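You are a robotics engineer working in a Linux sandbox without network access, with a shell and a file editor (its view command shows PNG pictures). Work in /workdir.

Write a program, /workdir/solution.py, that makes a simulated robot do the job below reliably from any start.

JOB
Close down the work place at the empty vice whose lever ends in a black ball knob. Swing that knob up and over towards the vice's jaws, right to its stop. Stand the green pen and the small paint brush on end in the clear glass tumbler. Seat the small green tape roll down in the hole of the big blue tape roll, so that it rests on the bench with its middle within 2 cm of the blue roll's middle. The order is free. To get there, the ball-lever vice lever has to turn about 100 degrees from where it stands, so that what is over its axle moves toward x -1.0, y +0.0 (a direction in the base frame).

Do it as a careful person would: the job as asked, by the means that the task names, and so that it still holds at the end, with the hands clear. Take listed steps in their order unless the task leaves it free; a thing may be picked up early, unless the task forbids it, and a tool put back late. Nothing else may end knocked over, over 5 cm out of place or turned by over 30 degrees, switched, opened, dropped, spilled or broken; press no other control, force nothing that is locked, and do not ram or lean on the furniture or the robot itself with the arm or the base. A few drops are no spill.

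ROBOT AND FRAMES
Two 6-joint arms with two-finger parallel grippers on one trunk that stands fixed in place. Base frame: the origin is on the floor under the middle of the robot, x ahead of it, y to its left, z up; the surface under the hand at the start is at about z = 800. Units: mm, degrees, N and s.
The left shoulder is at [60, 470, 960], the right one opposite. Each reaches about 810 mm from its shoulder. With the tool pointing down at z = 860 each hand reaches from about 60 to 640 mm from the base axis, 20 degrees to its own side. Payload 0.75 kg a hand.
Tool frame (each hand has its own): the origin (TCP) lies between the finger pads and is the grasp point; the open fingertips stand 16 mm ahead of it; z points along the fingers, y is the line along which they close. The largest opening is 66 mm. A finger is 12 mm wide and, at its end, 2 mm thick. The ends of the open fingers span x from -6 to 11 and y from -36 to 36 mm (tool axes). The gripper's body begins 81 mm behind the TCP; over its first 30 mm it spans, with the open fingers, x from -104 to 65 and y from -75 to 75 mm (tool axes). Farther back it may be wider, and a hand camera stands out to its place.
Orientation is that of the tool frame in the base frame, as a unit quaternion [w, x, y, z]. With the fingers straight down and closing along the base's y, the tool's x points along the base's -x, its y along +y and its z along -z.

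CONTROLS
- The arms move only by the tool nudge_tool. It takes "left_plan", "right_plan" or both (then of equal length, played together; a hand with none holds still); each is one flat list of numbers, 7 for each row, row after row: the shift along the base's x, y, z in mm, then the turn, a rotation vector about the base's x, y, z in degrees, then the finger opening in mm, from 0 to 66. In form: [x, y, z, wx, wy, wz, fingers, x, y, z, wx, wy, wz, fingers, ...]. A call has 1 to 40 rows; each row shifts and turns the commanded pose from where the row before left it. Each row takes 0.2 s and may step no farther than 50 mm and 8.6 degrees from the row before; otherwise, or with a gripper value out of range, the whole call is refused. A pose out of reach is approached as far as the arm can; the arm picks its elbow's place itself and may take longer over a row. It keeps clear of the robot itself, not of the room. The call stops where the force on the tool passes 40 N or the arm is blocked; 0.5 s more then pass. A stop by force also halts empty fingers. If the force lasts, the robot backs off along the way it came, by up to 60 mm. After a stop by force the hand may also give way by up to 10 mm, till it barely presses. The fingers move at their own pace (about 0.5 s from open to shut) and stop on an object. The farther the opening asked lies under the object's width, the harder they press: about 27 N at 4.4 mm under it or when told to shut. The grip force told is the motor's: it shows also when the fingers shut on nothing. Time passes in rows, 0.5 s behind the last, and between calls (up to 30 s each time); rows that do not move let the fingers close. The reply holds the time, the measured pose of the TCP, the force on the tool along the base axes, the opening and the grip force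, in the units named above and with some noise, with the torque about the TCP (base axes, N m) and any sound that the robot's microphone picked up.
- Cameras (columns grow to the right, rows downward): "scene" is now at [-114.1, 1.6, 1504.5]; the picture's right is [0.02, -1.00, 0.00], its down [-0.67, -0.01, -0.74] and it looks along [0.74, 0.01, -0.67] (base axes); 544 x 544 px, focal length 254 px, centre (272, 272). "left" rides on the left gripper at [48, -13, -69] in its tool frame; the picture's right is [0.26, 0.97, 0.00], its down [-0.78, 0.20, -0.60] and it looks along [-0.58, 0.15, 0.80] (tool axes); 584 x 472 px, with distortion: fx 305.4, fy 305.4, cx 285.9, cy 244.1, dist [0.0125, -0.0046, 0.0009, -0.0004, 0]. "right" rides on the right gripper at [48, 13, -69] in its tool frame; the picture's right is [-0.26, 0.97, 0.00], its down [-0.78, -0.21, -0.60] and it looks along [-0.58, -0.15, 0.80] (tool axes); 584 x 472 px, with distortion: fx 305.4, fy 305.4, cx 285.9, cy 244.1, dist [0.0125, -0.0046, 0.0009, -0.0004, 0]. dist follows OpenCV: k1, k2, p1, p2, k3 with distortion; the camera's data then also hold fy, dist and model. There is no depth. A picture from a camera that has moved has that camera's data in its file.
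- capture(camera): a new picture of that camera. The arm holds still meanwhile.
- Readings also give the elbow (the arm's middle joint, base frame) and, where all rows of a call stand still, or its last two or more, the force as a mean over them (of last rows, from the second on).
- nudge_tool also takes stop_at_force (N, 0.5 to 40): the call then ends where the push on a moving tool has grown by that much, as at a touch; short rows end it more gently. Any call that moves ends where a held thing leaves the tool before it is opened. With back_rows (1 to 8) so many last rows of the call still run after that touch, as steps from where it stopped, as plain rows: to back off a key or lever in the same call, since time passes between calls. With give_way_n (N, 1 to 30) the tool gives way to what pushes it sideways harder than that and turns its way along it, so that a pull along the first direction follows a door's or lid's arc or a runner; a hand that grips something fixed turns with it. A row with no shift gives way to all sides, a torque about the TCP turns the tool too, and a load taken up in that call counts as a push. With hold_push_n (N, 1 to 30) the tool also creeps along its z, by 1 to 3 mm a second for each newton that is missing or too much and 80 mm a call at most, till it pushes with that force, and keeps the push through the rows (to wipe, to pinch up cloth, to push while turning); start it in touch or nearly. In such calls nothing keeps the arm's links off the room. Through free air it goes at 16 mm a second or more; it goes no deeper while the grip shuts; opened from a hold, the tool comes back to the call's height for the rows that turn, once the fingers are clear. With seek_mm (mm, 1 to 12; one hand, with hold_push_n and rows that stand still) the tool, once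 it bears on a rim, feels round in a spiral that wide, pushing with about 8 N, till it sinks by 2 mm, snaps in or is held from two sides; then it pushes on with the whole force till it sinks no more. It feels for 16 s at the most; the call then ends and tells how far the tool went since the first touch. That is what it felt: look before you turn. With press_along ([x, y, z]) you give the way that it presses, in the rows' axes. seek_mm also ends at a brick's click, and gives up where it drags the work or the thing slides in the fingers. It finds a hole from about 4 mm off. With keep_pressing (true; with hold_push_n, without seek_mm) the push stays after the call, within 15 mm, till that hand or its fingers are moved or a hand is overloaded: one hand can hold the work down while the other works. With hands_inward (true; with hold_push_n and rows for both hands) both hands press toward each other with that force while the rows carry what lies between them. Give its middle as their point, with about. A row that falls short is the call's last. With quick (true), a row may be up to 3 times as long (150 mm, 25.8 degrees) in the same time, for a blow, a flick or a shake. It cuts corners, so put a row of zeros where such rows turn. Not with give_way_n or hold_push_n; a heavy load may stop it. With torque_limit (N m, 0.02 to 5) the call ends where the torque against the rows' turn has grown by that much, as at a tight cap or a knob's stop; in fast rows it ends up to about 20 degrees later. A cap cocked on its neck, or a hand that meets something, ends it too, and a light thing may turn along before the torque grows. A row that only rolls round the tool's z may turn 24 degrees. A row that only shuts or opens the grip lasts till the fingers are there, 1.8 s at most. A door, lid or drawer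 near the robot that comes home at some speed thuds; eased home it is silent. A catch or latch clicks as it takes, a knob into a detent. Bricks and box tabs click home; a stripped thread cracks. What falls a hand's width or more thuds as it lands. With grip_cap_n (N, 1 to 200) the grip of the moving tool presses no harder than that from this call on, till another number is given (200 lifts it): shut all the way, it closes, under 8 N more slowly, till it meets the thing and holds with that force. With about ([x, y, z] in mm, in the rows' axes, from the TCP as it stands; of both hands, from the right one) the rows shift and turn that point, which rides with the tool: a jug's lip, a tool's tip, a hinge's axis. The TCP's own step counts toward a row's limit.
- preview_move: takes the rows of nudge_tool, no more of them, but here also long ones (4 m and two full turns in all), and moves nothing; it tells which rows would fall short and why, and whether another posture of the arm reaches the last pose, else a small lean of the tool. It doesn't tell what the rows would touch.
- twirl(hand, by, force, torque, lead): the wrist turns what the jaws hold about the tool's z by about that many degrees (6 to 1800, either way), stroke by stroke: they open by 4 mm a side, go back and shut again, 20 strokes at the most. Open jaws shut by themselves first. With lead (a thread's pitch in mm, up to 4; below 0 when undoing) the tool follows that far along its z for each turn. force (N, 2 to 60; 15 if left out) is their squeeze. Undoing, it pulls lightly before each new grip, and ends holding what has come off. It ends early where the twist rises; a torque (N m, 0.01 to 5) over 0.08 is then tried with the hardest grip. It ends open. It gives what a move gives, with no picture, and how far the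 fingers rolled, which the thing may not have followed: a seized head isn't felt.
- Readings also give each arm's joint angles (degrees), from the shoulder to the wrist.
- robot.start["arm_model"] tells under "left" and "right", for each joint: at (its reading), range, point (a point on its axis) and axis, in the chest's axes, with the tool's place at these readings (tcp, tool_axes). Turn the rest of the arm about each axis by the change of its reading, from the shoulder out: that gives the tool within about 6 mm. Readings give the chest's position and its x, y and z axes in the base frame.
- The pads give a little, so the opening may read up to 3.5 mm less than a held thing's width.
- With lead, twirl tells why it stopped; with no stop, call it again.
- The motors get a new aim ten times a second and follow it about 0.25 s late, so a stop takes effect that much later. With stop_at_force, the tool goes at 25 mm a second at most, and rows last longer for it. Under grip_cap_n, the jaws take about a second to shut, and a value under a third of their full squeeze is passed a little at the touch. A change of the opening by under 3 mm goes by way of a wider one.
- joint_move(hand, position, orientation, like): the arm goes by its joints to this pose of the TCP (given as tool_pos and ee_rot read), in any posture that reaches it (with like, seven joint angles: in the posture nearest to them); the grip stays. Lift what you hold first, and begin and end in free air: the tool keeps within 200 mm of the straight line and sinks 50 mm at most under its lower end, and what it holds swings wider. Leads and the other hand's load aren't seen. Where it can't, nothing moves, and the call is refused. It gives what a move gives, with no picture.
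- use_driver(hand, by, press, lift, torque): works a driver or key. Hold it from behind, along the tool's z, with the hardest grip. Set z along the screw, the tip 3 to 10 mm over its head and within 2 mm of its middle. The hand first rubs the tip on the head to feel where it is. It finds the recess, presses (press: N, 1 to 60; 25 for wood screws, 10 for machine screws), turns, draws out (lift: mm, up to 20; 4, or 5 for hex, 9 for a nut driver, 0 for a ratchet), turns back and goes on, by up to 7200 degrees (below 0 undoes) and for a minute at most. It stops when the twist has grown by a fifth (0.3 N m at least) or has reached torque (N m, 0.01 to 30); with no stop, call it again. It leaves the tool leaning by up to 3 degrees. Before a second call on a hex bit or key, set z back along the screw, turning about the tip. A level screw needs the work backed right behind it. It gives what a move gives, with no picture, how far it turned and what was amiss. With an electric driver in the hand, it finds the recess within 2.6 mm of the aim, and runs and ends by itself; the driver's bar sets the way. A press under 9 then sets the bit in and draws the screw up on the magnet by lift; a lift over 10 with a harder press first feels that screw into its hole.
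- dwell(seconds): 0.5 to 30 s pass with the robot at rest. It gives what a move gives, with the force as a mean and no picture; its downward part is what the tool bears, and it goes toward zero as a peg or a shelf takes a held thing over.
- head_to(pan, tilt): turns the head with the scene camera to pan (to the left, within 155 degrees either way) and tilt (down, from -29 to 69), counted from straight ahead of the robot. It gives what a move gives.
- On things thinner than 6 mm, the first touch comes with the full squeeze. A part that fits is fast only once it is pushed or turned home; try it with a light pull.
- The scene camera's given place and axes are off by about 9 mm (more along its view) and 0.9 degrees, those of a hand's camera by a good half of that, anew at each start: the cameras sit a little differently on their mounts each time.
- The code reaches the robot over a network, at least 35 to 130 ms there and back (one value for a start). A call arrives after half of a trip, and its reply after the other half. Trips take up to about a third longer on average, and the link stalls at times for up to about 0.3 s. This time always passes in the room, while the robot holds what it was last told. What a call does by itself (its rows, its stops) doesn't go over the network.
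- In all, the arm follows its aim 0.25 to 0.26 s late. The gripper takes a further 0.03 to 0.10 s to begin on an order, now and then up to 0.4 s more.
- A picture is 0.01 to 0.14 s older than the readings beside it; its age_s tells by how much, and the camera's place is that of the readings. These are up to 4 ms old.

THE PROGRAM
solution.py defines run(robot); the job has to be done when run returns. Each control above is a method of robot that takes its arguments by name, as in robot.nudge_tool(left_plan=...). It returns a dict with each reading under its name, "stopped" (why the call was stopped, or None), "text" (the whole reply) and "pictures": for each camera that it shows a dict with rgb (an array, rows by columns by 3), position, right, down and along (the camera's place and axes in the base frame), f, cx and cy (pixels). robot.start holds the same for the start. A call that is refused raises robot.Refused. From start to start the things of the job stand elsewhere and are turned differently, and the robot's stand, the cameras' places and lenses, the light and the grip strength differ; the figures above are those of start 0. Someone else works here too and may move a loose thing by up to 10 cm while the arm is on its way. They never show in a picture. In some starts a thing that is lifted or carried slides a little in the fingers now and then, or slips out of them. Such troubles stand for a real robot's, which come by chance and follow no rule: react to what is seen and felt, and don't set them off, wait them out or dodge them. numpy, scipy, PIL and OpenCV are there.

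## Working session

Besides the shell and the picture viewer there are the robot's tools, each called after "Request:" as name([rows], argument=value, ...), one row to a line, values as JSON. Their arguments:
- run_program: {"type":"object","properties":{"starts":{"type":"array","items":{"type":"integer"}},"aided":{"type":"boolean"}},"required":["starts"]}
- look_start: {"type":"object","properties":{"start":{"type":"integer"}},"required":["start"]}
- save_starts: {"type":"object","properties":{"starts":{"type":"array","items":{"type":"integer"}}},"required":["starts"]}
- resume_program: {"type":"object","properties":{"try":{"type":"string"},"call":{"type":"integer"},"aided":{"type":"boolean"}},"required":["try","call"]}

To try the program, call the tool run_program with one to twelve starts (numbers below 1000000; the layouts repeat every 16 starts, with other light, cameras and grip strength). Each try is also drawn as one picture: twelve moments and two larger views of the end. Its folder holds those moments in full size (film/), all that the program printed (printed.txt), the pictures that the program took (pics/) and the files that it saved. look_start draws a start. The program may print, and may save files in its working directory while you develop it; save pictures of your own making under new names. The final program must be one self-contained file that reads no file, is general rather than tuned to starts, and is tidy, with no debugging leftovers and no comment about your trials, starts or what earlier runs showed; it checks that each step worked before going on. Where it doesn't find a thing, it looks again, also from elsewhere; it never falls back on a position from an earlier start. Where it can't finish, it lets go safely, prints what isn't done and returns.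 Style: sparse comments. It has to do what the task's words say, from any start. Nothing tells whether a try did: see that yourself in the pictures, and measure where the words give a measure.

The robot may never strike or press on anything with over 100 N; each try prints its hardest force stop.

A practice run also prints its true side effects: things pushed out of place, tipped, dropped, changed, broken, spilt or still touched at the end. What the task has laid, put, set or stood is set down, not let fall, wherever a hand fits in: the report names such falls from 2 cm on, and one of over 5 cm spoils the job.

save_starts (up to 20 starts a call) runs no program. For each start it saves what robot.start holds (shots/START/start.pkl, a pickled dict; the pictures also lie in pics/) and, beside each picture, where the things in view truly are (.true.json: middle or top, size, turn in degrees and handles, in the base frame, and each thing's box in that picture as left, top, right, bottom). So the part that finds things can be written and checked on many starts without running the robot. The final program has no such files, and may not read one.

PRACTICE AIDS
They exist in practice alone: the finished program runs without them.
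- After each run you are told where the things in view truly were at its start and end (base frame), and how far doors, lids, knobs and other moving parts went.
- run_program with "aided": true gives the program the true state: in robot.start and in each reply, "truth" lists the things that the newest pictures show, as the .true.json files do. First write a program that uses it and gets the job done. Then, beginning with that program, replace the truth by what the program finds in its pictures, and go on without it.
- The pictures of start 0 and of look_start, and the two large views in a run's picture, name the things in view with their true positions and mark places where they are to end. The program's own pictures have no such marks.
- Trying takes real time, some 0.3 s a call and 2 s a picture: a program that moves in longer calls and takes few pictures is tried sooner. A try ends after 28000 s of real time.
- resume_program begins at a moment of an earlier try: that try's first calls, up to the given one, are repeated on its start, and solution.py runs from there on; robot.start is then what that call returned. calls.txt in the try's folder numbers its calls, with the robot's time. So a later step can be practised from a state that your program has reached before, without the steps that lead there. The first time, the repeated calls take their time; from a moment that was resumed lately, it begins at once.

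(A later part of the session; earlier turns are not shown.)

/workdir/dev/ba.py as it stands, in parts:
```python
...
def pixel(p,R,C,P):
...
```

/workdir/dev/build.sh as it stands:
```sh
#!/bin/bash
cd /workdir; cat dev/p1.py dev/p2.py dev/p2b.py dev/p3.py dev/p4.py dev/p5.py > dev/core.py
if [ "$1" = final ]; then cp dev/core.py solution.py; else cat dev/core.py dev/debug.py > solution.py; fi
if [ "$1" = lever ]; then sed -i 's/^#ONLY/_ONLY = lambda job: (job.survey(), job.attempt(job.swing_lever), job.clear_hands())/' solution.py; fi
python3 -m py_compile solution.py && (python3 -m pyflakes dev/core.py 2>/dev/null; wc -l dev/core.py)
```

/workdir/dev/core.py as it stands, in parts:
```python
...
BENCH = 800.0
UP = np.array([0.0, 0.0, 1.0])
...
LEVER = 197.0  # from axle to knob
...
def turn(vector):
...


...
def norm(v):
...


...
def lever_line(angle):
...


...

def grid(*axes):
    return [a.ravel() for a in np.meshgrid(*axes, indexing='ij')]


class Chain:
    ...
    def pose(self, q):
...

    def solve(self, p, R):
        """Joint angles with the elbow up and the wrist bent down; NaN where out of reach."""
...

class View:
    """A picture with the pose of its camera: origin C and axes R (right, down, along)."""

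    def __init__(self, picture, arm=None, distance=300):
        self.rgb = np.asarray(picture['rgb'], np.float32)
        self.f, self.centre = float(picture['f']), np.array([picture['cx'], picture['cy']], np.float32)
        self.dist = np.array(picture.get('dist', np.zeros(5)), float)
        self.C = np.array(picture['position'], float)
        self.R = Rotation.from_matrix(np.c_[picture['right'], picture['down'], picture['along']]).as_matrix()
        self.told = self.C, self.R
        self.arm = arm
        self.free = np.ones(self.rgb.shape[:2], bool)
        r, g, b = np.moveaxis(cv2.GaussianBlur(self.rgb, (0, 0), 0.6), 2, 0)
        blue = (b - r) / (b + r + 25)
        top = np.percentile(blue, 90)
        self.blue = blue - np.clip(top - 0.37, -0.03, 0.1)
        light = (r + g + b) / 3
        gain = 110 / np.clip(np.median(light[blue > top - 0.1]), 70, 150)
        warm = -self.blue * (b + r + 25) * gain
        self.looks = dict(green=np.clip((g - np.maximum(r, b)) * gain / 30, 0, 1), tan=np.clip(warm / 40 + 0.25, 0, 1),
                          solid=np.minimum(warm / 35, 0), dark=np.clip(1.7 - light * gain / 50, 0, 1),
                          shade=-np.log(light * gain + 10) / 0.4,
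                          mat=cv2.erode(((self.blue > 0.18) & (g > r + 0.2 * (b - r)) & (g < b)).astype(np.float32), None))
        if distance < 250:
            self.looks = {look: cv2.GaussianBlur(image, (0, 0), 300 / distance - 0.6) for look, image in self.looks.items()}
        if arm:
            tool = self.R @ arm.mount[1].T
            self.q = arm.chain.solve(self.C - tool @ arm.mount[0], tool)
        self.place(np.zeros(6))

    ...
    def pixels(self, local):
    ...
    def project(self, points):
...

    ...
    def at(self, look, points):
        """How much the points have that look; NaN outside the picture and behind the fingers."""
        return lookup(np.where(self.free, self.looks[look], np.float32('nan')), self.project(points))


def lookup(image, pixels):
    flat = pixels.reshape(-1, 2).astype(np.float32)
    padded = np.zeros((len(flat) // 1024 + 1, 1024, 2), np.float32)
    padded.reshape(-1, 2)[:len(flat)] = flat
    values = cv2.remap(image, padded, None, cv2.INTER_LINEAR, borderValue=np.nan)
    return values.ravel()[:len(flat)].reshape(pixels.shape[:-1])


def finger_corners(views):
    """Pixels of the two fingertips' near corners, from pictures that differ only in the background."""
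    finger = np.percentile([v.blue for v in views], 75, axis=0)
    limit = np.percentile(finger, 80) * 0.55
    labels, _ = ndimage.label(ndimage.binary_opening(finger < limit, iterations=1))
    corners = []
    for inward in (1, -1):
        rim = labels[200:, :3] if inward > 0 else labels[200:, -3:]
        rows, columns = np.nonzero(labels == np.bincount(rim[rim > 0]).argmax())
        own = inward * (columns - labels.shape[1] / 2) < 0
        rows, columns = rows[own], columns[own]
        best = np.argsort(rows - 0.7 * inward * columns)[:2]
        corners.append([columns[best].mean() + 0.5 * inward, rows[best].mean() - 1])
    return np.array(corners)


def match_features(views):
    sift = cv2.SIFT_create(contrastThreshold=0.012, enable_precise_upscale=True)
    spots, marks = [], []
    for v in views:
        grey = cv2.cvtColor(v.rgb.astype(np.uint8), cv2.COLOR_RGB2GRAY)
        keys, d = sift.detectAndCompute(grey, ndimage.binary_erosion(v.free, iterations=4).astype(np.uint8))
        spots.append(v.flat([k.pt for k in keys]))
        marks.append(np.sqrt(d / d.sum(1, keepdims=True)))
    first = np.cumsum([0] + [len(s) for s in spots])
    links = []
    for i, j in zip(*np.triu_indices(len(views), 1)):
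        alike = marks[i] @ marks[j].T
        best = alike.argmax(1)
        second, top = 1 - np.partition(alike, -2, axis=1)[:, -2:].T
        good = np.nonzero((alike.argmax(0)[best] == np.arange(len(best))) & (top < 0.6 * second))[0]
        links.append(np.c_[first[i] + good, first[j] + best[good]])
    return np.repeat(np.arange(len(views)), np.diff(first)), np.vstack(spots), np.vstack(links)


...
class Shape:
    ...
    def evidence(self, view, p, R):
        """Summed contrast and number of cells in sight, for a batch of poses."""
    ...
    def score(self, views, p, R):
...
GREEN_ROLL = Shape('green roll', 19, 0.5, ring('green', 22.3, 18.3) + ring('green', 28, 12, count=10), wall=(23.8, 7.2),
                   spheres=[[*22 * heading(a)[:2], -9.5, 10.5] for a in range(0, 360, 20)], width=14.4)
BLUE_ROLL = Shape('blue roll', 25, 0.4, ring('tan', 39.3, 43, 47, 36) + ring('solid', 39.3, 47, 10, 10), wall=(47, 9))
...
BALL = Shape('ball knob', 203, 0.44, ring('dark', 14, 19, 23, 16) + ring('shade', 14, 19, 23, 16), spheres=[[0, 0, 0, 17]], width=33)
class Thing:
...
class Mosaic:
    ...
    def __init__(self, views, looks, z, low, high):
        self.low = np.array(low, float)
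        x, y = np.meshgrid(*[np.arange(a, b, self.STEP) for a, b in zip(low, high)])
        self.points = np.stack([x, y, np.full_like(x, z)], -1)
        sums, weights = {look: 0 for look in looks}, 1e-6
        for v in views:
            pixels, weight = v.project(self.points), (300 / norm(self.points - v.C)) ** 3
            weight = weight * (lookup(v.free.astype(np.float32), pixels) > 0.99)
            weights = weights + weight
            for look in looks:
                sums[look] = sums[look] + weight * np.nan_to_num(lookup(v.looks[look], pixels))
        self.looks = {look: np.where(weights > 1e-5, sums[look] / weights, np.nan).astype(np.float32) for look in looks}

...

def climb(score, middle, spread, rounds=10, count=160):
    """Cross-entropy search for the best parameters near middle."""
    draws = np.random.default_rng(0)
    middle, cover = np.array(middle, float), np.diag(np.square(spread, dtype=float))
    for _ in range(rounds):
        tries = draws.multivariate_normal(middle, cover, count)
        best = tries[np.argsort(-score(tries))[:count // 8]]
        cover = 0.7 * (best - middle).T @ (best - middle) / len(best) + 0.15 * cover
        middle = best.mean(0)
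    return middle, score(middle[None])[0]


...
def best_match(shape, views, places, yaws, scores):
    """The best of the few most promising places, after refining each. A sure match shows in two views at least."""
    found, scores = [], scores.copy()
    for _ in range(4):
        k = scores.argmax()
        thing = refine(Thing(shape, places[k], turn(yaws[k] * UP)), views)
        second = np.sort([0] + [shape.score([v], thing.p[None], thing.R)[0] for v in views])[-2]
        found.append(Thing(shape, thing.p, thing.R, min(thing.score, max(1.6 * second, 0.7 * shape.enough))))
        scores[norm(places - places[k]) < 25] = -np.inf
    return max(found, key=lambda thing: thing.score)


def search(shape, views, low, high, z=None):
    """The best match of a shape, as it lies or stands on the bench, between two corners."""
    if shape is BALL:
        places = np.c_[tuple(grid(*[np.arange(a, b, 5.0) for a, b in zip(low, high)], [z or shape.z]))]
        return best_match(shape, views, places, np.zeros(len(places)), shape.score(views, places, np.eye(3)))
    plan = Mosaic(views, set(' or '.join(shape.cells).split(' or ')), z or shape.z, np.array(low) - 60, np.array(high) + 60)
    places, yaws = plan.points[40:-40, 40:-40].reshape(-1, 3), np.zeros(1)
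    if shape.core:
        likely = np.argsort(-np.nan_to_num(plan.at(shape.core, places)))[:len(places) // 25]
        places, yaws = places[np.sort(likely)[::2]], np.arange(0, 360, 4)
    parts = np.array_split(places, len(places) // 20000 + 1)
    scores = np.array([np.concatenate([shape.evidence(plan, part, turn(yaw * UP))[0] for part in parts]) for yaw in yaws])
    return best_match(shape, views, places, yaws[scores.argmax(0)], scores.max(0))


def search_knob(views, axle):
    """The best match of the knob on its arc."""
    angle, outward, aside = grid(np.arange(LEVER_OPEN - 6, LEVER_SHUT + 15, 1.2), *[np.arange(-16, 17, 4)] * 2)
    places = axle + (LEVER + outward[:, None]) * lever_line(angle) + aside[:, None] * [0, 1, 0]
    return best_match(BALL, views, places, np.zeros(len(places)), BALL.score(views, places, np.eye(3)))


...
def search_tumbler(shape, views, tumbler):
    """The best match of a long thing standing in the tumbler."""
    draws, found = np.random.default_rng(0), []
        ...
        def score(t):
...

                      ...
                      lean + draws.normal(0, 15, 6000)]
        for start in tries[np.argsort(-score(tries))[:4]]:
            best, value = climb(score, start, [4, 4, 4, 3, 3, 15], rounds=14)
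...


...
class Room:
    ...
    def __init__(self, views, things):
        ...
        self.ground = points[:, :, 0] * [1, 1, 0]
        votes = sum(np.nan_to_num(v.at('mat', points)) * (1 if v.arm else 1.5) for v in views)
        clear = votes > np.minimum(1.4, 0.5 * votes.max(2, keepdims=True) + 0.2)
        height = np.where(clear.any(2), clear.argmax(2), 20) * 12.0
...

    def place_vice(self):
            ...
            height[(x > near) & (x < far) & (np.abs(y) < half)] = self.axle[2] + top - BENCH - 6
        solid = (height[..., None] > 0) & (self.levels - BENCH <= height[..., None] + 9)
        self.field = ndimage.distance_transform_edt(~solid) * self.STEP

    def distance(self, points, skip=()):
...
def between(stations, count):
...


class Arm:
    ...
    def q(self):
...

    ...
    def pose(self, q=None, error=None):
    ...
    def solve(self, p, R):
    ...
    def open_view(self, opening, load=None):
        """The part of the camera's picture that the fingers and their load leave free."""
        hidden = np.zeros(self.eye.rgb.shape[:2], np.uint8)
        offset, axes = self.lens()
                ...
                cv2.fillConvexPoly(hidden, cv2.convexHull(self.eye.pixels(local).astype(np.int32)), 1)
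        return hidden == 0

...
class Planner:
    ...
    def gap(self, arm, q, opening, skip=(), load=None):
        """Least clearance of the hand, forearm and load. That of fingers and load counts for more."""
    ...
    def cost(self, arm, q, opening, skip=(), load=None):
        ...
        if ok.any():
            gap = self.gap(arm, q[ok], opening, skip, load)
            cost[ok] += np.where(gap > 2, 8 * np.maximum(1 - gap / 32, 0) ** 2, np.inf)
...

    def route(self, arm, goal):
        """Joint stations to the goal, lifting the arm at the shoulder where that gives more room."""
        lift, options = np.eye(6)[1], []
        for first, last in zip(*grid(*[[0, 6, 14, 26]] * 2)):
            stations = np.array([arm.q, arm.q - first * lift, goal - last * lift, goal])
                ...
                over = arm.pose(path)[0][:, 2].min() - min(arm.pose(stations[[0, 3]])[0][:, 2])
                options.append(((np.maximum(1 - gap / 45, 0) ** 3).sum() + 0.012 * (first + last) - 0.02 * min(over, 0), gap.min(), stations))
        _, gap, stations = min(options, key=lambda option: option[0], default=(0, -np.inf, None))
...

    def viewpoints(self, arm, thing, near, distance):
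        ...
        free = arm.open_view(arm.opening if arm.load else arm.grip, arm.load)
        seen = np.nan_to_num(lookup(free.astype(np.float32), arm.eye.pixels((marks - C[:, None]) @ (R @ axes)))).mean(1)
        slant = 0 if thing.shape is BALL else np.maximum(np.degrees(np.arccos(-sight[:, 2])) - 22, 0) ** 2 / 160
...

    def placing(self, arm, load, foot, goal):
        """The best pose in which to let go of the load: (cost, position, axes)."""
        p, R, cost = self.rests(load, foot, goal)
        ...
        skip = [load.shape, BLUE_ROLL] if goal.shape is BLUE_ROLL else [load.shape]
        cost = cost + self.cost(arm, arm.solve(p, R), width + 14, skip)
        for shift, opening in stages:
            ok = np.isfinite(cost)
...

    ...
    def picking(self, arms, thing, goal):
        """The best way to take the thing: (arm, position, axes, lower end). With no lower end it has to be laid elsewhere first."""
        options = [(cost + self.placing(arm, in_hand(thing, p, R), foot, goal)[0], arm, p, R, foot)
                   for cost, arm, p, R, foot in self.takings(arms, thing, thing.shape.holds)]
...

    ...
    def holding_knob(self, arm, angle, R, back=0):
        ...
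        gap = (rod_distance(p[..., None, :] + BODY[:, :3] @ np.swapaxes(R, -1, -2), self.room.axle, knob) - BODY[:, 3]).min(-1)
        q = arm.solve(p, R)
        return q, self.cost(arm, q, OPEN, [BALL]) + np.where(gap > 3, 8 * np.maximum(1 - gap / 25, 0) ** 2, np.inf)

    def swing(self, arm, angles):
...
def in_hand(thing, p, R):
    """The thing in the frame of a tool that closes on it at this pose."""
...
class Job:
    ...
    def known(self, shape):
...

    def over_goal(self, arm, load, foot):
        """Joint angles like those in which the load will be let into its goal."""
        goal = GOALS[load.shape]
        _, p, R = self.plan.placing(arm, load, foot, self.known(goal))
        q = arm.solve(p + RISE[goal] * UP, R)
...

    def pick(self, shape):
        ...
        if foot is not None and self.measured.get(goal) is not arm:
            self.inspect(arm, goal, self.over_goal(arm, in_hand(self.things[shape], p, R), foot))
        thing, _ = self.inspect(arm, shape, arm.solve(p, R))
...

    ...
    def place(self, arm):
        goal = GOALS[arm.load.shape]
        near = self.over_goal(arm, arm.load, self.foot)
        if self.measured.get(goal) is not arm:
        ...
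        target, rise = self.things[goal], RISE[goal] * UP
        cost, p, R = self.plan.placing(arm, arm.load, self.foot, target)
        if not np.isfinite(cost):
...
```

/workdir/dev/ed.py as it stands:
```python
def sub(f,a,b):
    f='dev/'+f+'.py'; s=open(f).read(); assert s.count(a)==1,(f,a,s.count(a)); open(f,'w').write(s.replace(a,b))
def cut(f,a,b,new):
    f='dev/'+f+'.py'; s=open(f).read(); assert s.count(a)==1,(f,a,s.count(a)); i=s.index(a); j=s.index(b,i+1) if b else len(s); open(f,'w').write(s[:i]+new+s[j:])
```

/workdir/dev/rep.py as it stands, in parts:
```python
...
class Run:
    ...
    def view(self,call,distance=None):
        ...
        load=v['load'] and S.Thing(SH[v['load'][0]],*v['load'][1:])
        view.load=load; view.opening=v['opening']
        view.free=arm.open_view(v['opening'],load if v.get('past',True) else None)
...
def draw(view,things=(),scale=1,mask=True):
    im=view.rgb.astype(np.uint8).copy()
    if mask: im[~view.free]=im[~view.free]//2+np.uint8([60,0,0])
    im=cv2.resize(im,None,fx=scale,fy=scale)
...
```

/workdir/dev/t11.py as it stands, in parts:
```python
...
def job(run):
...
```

```bash
cd /workdir && mkdir -p dev/bak024 && cp dev/p*.py dev/debug.py dev/bak024/ && cat > dev/e33.py <<'EOF'
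from ed import *
sub('p2',"""        self.rgb = np.asarray(picture['rgb'], np.float32)
""","""        rgb = np.asarray(picture['rgb'], np.float32)
        self.grey = cv2.cvtColor(rgb.astype(np.uint8), cv2.COLOR_RGB2GRAY)
""")
cut('p2',"        self.free = np.ones(self.rgb.shape[:2], bool)","        if arm:\n            tool =","""        self.free = np.ones_like(self.grey)
        r, g, b = np.moveaxis(cv2.GaussianBlur(rgb, (0, 0), 0.6), 2, 0)
        blue = (b - r) / (b + r + 25)
        top = np.percentile(blue, 90)
        light = (r + g + b) / 3
        gain = 110 / np.clip(np.median(light[blue > top - 0.1]), 70, 150)
        blue -= np.clip(top - 0.37, -0.03, 0.1)
        warm = -blue * (b + r + 25) * gain
        looks = dict(blue=blue, green=np.clip((g - np.maximum(r, b)) * gain / 30, 0, 1), tan=np.clip(warm / 40 + 0.25, 0, 1),
                     solid=np.minimum(warm / 35, 0), dark=np.clip(1.7 - light * gain / 50, 0, 1),
                     shade=-np.log(light * gain + 10) / 0.4,
                     mat=cv2.erode(((blue > 0.18) & (g > r + 0.2 * (b - r)) & (g < b)).astype(np.float32), None))
        if distance < 250:
            looks = {look: cv2.GaussianBlur(image, (0, 0), 300 / distance - 0.6) for look, image in looks.items()}
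        self.looks = {look: np.int16(1000 * image) for look, image in looks.items()}
""")
cut('p2',"""        return lookup(np.where(self.free, self.looks[look]""","    flat = pixels.reshape","""        pixels = self.project(points)
        values = lookup(self.looks[look], pixels, borderMode=cv2.BORDER_REPLICATE)
        return np.where(lookup(self.free, pixels), values * np.float32(0.001), np.float32('nan'))


def lookup(image, pixels, **border):
""")
sub('p2',"cv2.INTER_LINEAR, borderValue=np.nan)","cv2.INTER_LINEAR, **border)")
sub('p2',"[v.blue for v in views]","[v.looks['blue'] for v in views]")
sub('p2',"""        grey = cv2.cvtColor(v.rgb.astype(np.uint8), cv2.COLOR_RGB2GRAY)
        keys, d = sift.detectAndCompute(grey,""","""        keys, d = sift.detectAndCompute(v.grey,""")
cut('p2b',"        x, y = np.meshgrid(*[np.arange(a, b, self.STEP)","def climb","""        x, y = np.meshgrid(*[np.arange(a, b, self.STEP, np.float32) for a, b in zip(low, high)])
        self.points = np.stack([x, y, np.full_like(x, z)], -1)
        self.looks = {look: in_parts(lambda rows: self.blend(views, look, rows), self.points, 60) for look in looks}

    @staticmethod
    def blend(views, look, points):
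        total, weights = 0, 1e-6
        for v in views:
            value = v.at(look, points)
            weight = (300 / norm(points - v.C)) ** 3 * np.isfinite(value)
            total, weights = total + weight * np.nan_to_num(value), weights + weight
        return np.where(weights > 1e-5, total / weights, np.nan).astype(np.float32)

    def at(self, look, points):
        return lookup(self.looks[look], (points[..., :2] - self.low) / self.STEP, borderValue=np.nan)


""")
sub('p1',"def grid(*axes):",'''def in_parts(function, batch, size=1500):
    """The function of a large batch, worked out in little memory."""
    return np.concatenate([function(batch[k:k + size]) for k in range(0, len(batch), size)])


def grid(*axes):''')
sub('p2b',"""        places = np.c_[tuple(grid(*[np.arange(a, b, 5.0) for a, b in zip(low, high)], [z or shape.z]))]
        return best_match(shape, views, places, np.zeros(len(places)), shape.score(views, places, np.eye(3)))
""","""        return best_ball(views, np.c_[tuple(grid(*[np.arange(a, b, 5.0) for a, b in zip(low, high)], [z or shape.z]))])
""")
sub('p2b',"""    parts = np.array_split(places, len(places) // 20000 + 1)
    scores = np.array([np.concatenate([shape.evidence(plan, part, turn(yaw * UP))[0] for part in parts]) for yaw in yaws])
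""","""    scores = np.array([in_parts(lambda part: shape.evidence(plan, part, R)[0], places) for R in turn(yaws[:, None] * UP)])
""")
sub('p2b',"""    places = axle + (LEVER + outward[:, None]) * lever_line(angle) + aside[:, None] * [0, 1, 0]
    return best_match(BALL, views, places, np.zeros(len(places)), BALL.score(views, places, np.eye(3)))
""","""    return best_ball(views, axle + (LEVER + outward[:, None]) * lever_line(angle) + aside[:, None] * [0, 1, 0])
""")
sub('p2b',"def search(shape, views, low, high, z=None):","""def best_ball(views, places):
    return best_match(BALL, views, places, np.zeros(len(places)), in_parts(lambda part: BALL.score(views, part, np.eye(3)), places))


def search(shape, views, low, high, z=None):""")
sub('p2b',"Thing(shape, places[k], turn(yaws[k] * UP))","Thing(shape, places[k].astype(float), turn(yaws[k] * UP))")
sub('p2b',"np.argsort(-score(tries))[:4]]:","np.argsort(-in_parts(score, tries))[:4]]:")
sub('p2b',"""        votes = sum(np.nan_to_num(v.at('mat', points)) * (1 if v.arm else 1.5) for v in views)
""","""        votes = in_parts(lambda rows: sum(np.nan_to_num(v.at('mat', rows)) * (1 if v.arm else 1.5) for v in views), points, 10)
""")
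sub('p2b',"""        solid = (height[..., None] > 0) & (self.levels - BENCH <= height[..., None] + 9)
        self.field = ndimage.distance_transform_edt(~solid) * self.STEP
""","""        self.field = np.full(self.SIZE, 999, np.float32)
        for level in self.levels[self.levels <= BENCH + height.max() + 9]:
            aside = ndimage.distance_transform_edt((height == 0) | (level > BENCH + height + 9)) * self.STEP
            np.minimum(self.field, np.hypot(np.float32(aside[..., None]), np.float32(self.levels - level)), self.field)
""")
sub('p3',"np.zeros(self.eye.rgb.shape[:2], np.uint8)","np.zeros_like(self.eye.grey)")
sub('p3',"return hidden == 0","return 1 - hidden")
sub('p4',"seen = np.nan_to_num(lookup(free.astype(np.float32), arm.eye.pixels((marks - C[:, None]) @ (R @ axes)))).mean(1)",
 "seen = in_parts(lambda i: lookup(free, arm.eye.pixels((marks - C[i, None]) @ (R[i] @ axes))).mean(1), np.arange(len(C)))")
sub('p4',"gap = self.gap(arm, q[ok], opening, skip, load)","gap = in_parts(lambda part: self.gap(arm, part, opening, skip, load), q[ok], 500)")
sub('rep',"view.load=load;","view.rgb=pic['rgb']; view.load=load;")
sub('rep',"im[~view.free]=im[~view.free]//2","im[view.free==0]=im[view.free==0]//2")
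EOF
python3 dev/e33.py && dev/build.sh && export OMP_NUM_THREADS=1 && python3 dev/mem.py 024_start22
```

```text
1408 dev/core.py
import           now   93 MB  peak   93 MB  cpu 0.3 s
finger_corners   now  254 MB  peak  260 MB  cpu 1.1 s
finger_corners   now  262 MB  peak  262 MB  cpu 1.1 s
match_features   now  276 MB  peak  323 MB  cpu 7.4 s
calibrate        now  270 MB  peak  323 MB  cpu 9.5 s
search 0.88      now  278 MB  peak  323 MB  cpu 11.8 s
search 0.75      now  278 MB  peak  323 MB  cpu 15.5 s
search 0.62      now  278 MB  peak  323 MB  cpu 19.9 s
search 0.83      now  279 MB  peak  323 MB  cpu 24.1 s
search 0.94      now  279 MB  peak  323 MB  cpu 28.3 s
calibrate        now  270 MB  peak  323 MB  cpu 29.4 s
search 0.64      now  270 MB  peak  323 MB  cpu 33.1 s
Room             now  292 MB  peak  323 MB  cpu 34.7 s
end              now  292 MB  peak  323 MB  cpu 34.7 s
green roll [249.18 364.26 818.4 ] 0.88
blue roll [343.59 251.91 824.31] 0.76
tumbler [296.55 -11.68 892.35] 0.63
brush [ 289.61 -305.43  806.56] 0.83
pen [ 457.17 -135.94  804.89] 0.94
ball knob [ 734.46  117.85 1004.34] 0.64
```

```bash
cd /workdir && cat > dev/t15.py <<'EOF'
from t11 import *
from core import *
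r,plan,things=job('024_start36'); arm=r.arms['left']; v=r.info[98]
class A(type(arm)): q=property(lambda s:s._q); opening=12.5
arm.__class__=A; arm._q=v['q']; arm.grip=0; arm.load=Thing(GREEN_ROLL,*v['load'][1:]); things.pop(GREEN_ROLL)
c,p,R=plan.placing(arm,arm.load,0,things[BLUE_ROLL]); goal=arm.solve(p+45*UP,R)
print('from',arm.q,arm.pose()[0],'gap',plan.gap(arm,arm.q,12.5,load=arm.load)); print('to',goal,p,c,'gap',plan.gap(arm,goal,12.5,load=arm.load),'low',arm.chain.low,arm.chain.high)
lift=np.eye(6)[1]
for f in (0,14,26,36,46):
    st=np.array([arm.q,arm.q-f*lift,goal-f*lift,goal]); path=between(st,6)
    print(f,plan.gap(arm,path,12.5,load=arm.load).round().astype(int),arm.pose(st[1])[0].round())
try:
    st=plan.route(arm,goal); print(arm.pose(st)[0].round(),plan.gap(arm,between(np.vstack([arm.q,st]),6),12.5,load=arm.load).round())
except Trouble as e: print(e)
EOF
export OMP_NUM_THREADS=1; python3 dev/t15.py
```

```text
from [ -8.72  -9.86 142.34   0.99  46.89 141.64] [283.18 504.63 864.08] gap 48.0
to [  28.29   19.58  101.68    0.87   57.28 -151.24] [423.45 274.92 823.39] 0.0 gap 46.39237594604492 low [-175. -104.    2. -175. -105. -175.] [175.  70. 178. 175. 126. 175.]
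0 [ 48  48  48  48  48  48  48  27  -7 -26 -26  16  46  46  46  46  46  46  46] [283. 505. 864.]
14 [48 48 48 48 48 48 48 48 12  5 -4 16 48 48 48 48 48 48 46] [300. 507. 921.]
26 [48 48 48 48 48 48 48 48 48 34 -4 48 48 48 48 48 48 48 46] [303. 508. 973.]
36 [48 48 48 48 48 48 48 48 48 48 48 48 48 48 48 48 48 48 46] [ 297.  507. 1015.]
46 [48 48 48 48 48 48 48 48 48 48 48 48 48 48 48 48 48 48 46] [ 284.  505. 1056.]
no free way for the arm
```

```bash
cd /workdir && cat > dev/e34.py <<'EOF'
from ed import *
sub('p2',"self.looks = {look: np.int16(1000 * image) for look, image in looks.items()}","self.looks = {look: Packed(image) for look, image in looks.items()}")
sub('p2',"""        values = lookup(self.looks[look], pixels, borderMode=cv2.BORDER_REPLICATE)
        return np.where(lookup(self.free, pixels), values * np.float32(0.001), np.float32('nan'))
""","""        return np.where(lookup(self.free, pixels), self.looks[look].at(pixels), np.float32('nan'))
""")
sub('p2',"class View:",'''class Packed:
    """An image kept in one byte a pixel."""

    def __init__(self, image):
        self.low, self.step = np.float32(image.min()), np.float32(np.ptp(image) / 255 + 1e-9)
        self.levels = np.uint8((image - self.low) / self.step + 0.5)

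    def whole(self):
        return self.low + self.step * self.levels

    def at(self, pixels):
        return self.low + self.step * lookup(self.levels, pixels, borderMode=cv2.BORDER_REPLICATE)


class View:''')
sub('p2',"[v.looks['blue'] for v in views]","[v.looks['blue'].whole() for v in views]")

sub('p4',"grid(*[[0, 6, 14, 26]] * 2)","grid(*[[0, 6, 14, 26, 38, 52]] * 2)")
sub('p4',"""    def placing(self, arm, load, foot, goal):
        \"\"\"The best pose in which to let go of the load: (cost, position, axes).\"\"\"""","""    def placing(self, arm, load, foot, goal, start):
        \"\"\"The best pose in which to let go of the load, coming from these joint angles: (cost, position, axes).\"\"\"""")
sub('p4',"""        cost = cost + self.cost(arm, arm.solve(p, R), width + 14, skip)
""","""        q = arm.solve(p, R)
        cost = cost + self.cost(arm, q, width + 14, skip) + np.nan_to_num(np.abs(q - start).max(1)) / 200
""")
sub('p4',"self.placing(arm, in_hand(thing, p, R), foot, goal)[0]","self.placing(arm, in_hand(thing, p, R), foot, goal, arm.solve(p, R))[0]")
sub('p5',"def over_goal(self, arm, load, foot):","def over_goal(self, arm, load, foot, start):")
sub('p5',"self.plan.placing(arm, load, foot, self.known(goal))","self.plan.placing(arm, load, foot, self.known(goal), start)")
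sub('p5',"in_hand(self.things[shape], p, R), foot))","in_hand(self.things[shape], p, R), foot, arm.solve(p, R)))")
sub('p5',"self.over_goal(arm, arm.load, self.foot)","self.over_goal(arm, arm.load, self.foot, arm.q)")
sub('p5',"self.plan.placing(arm, arm.load, self.foot, target)","self.plan.placing(arm, arm.load, self.foot, target, near)")
EOF
python3 dev/e34.py && dev/build.sh && export OMP_NUM_THREADS=1 && python3 dev/mem.py 024_start22 | tail -17 && sed -i 's/things\[BLUE_ROLL\]); goal/things[BLUE_ROLL],arm.q); goal/' dev/t15.py && python3 dev/t15.py | cut -c1-160
```

```text
1422 dev/core.py
match_features   now  223 MB  peak  267 MB  cpu 8.5 s
calibrate        now  217 MB  peak  267 MB  cpu 10.6 s
search 0.88      now  227 MB  peak  267 MB  cpu 12.8 s
search 0.75      now  227 MB  peak  267 MB  cpu 16.8 s
search 0.62      now  229 MB  peak  267 MB  cpu 22.7 s
search 0.83      now  229 MB  peak  267 MB  cpu 27.6 s
search 0.94      now  229 MB  peak  267 MB  cpu 32.4 s
calibrate        now  217 MB  peak  267 MB  cpu 33.9 s
search 0.65      now  217 MB  peak  267 MB  cpu 38.5 s
Room             now  239 MB  peak  267 MB  cpu 40.5 s
end              now  239 MB  peak  267 MB  cpu 40.5 s
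green roll [249.15 364.2  818.36] 0.88
blue roll [343.59 251.84 824.31] 0.76
tumbler [296.52 -11.69 892.46] 0.64
brush [ 289.58 -305.42  806.61] 0.83
pen [ 457.1  -135.93  804.9 ] 0.94
ball knob [ 734.2   117.78 1004.29] 0.65
from [ -8.72  -9.86 142.34   0.99  46.89 141.64] [283.18 504.63 864.08] gap 48.0
to [ 28.08  22.16  97.49   0.92  59.04 163.52] [437.8  268.93 823.39] 0.22397051510814805 gap 48.0 low [-175. -104.    2. -175. -105. -175.] [175.  70. 178. 175
0 [ 48  48  48  48  48  48  48  22 -26 -26 -13  19  48  48  48  48  48  48  48] [283. 505. 864.]
14 [48 48 48 48 48 48 48 48 26  2  5 20 48 48 48 48 48 48 48] [300. 507. 921.]
26 [48 48 48 48 48 48 48 48 48 48 48 48 48 48 48 48 48 48 48] [303. 508. 973.]
36 [48 48 48 48 48 48 48 48 48 48 48 48 48 48 48 48 48 48 48] [ 297.  507. 1015.]
46 [48 48 48 48 48 48 48 48 48 48 48 48 48 48 48 48 48 48 48] [ 284.  505. 1056.]
[[ 300.  507.  921.]
 [ 435.  270. 1066.]
 [ 438.  269.  868.]] [48. 48. 48. 48. 48. 48. 48. 48. 38. 36. 48. 48. 48. 48. 48. 48. 48. 48. 48.]
```

```bash
cd /workdir && python3 - <<'EOF'
import sys; sys.path.insert(0,'dev')
from ed import *
sub('p4',"0.012 * (first + last)","0.017 * np.hypot(first, last)")
EOF
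dev/build.sh
```

```text
1422 dev/core.py
```

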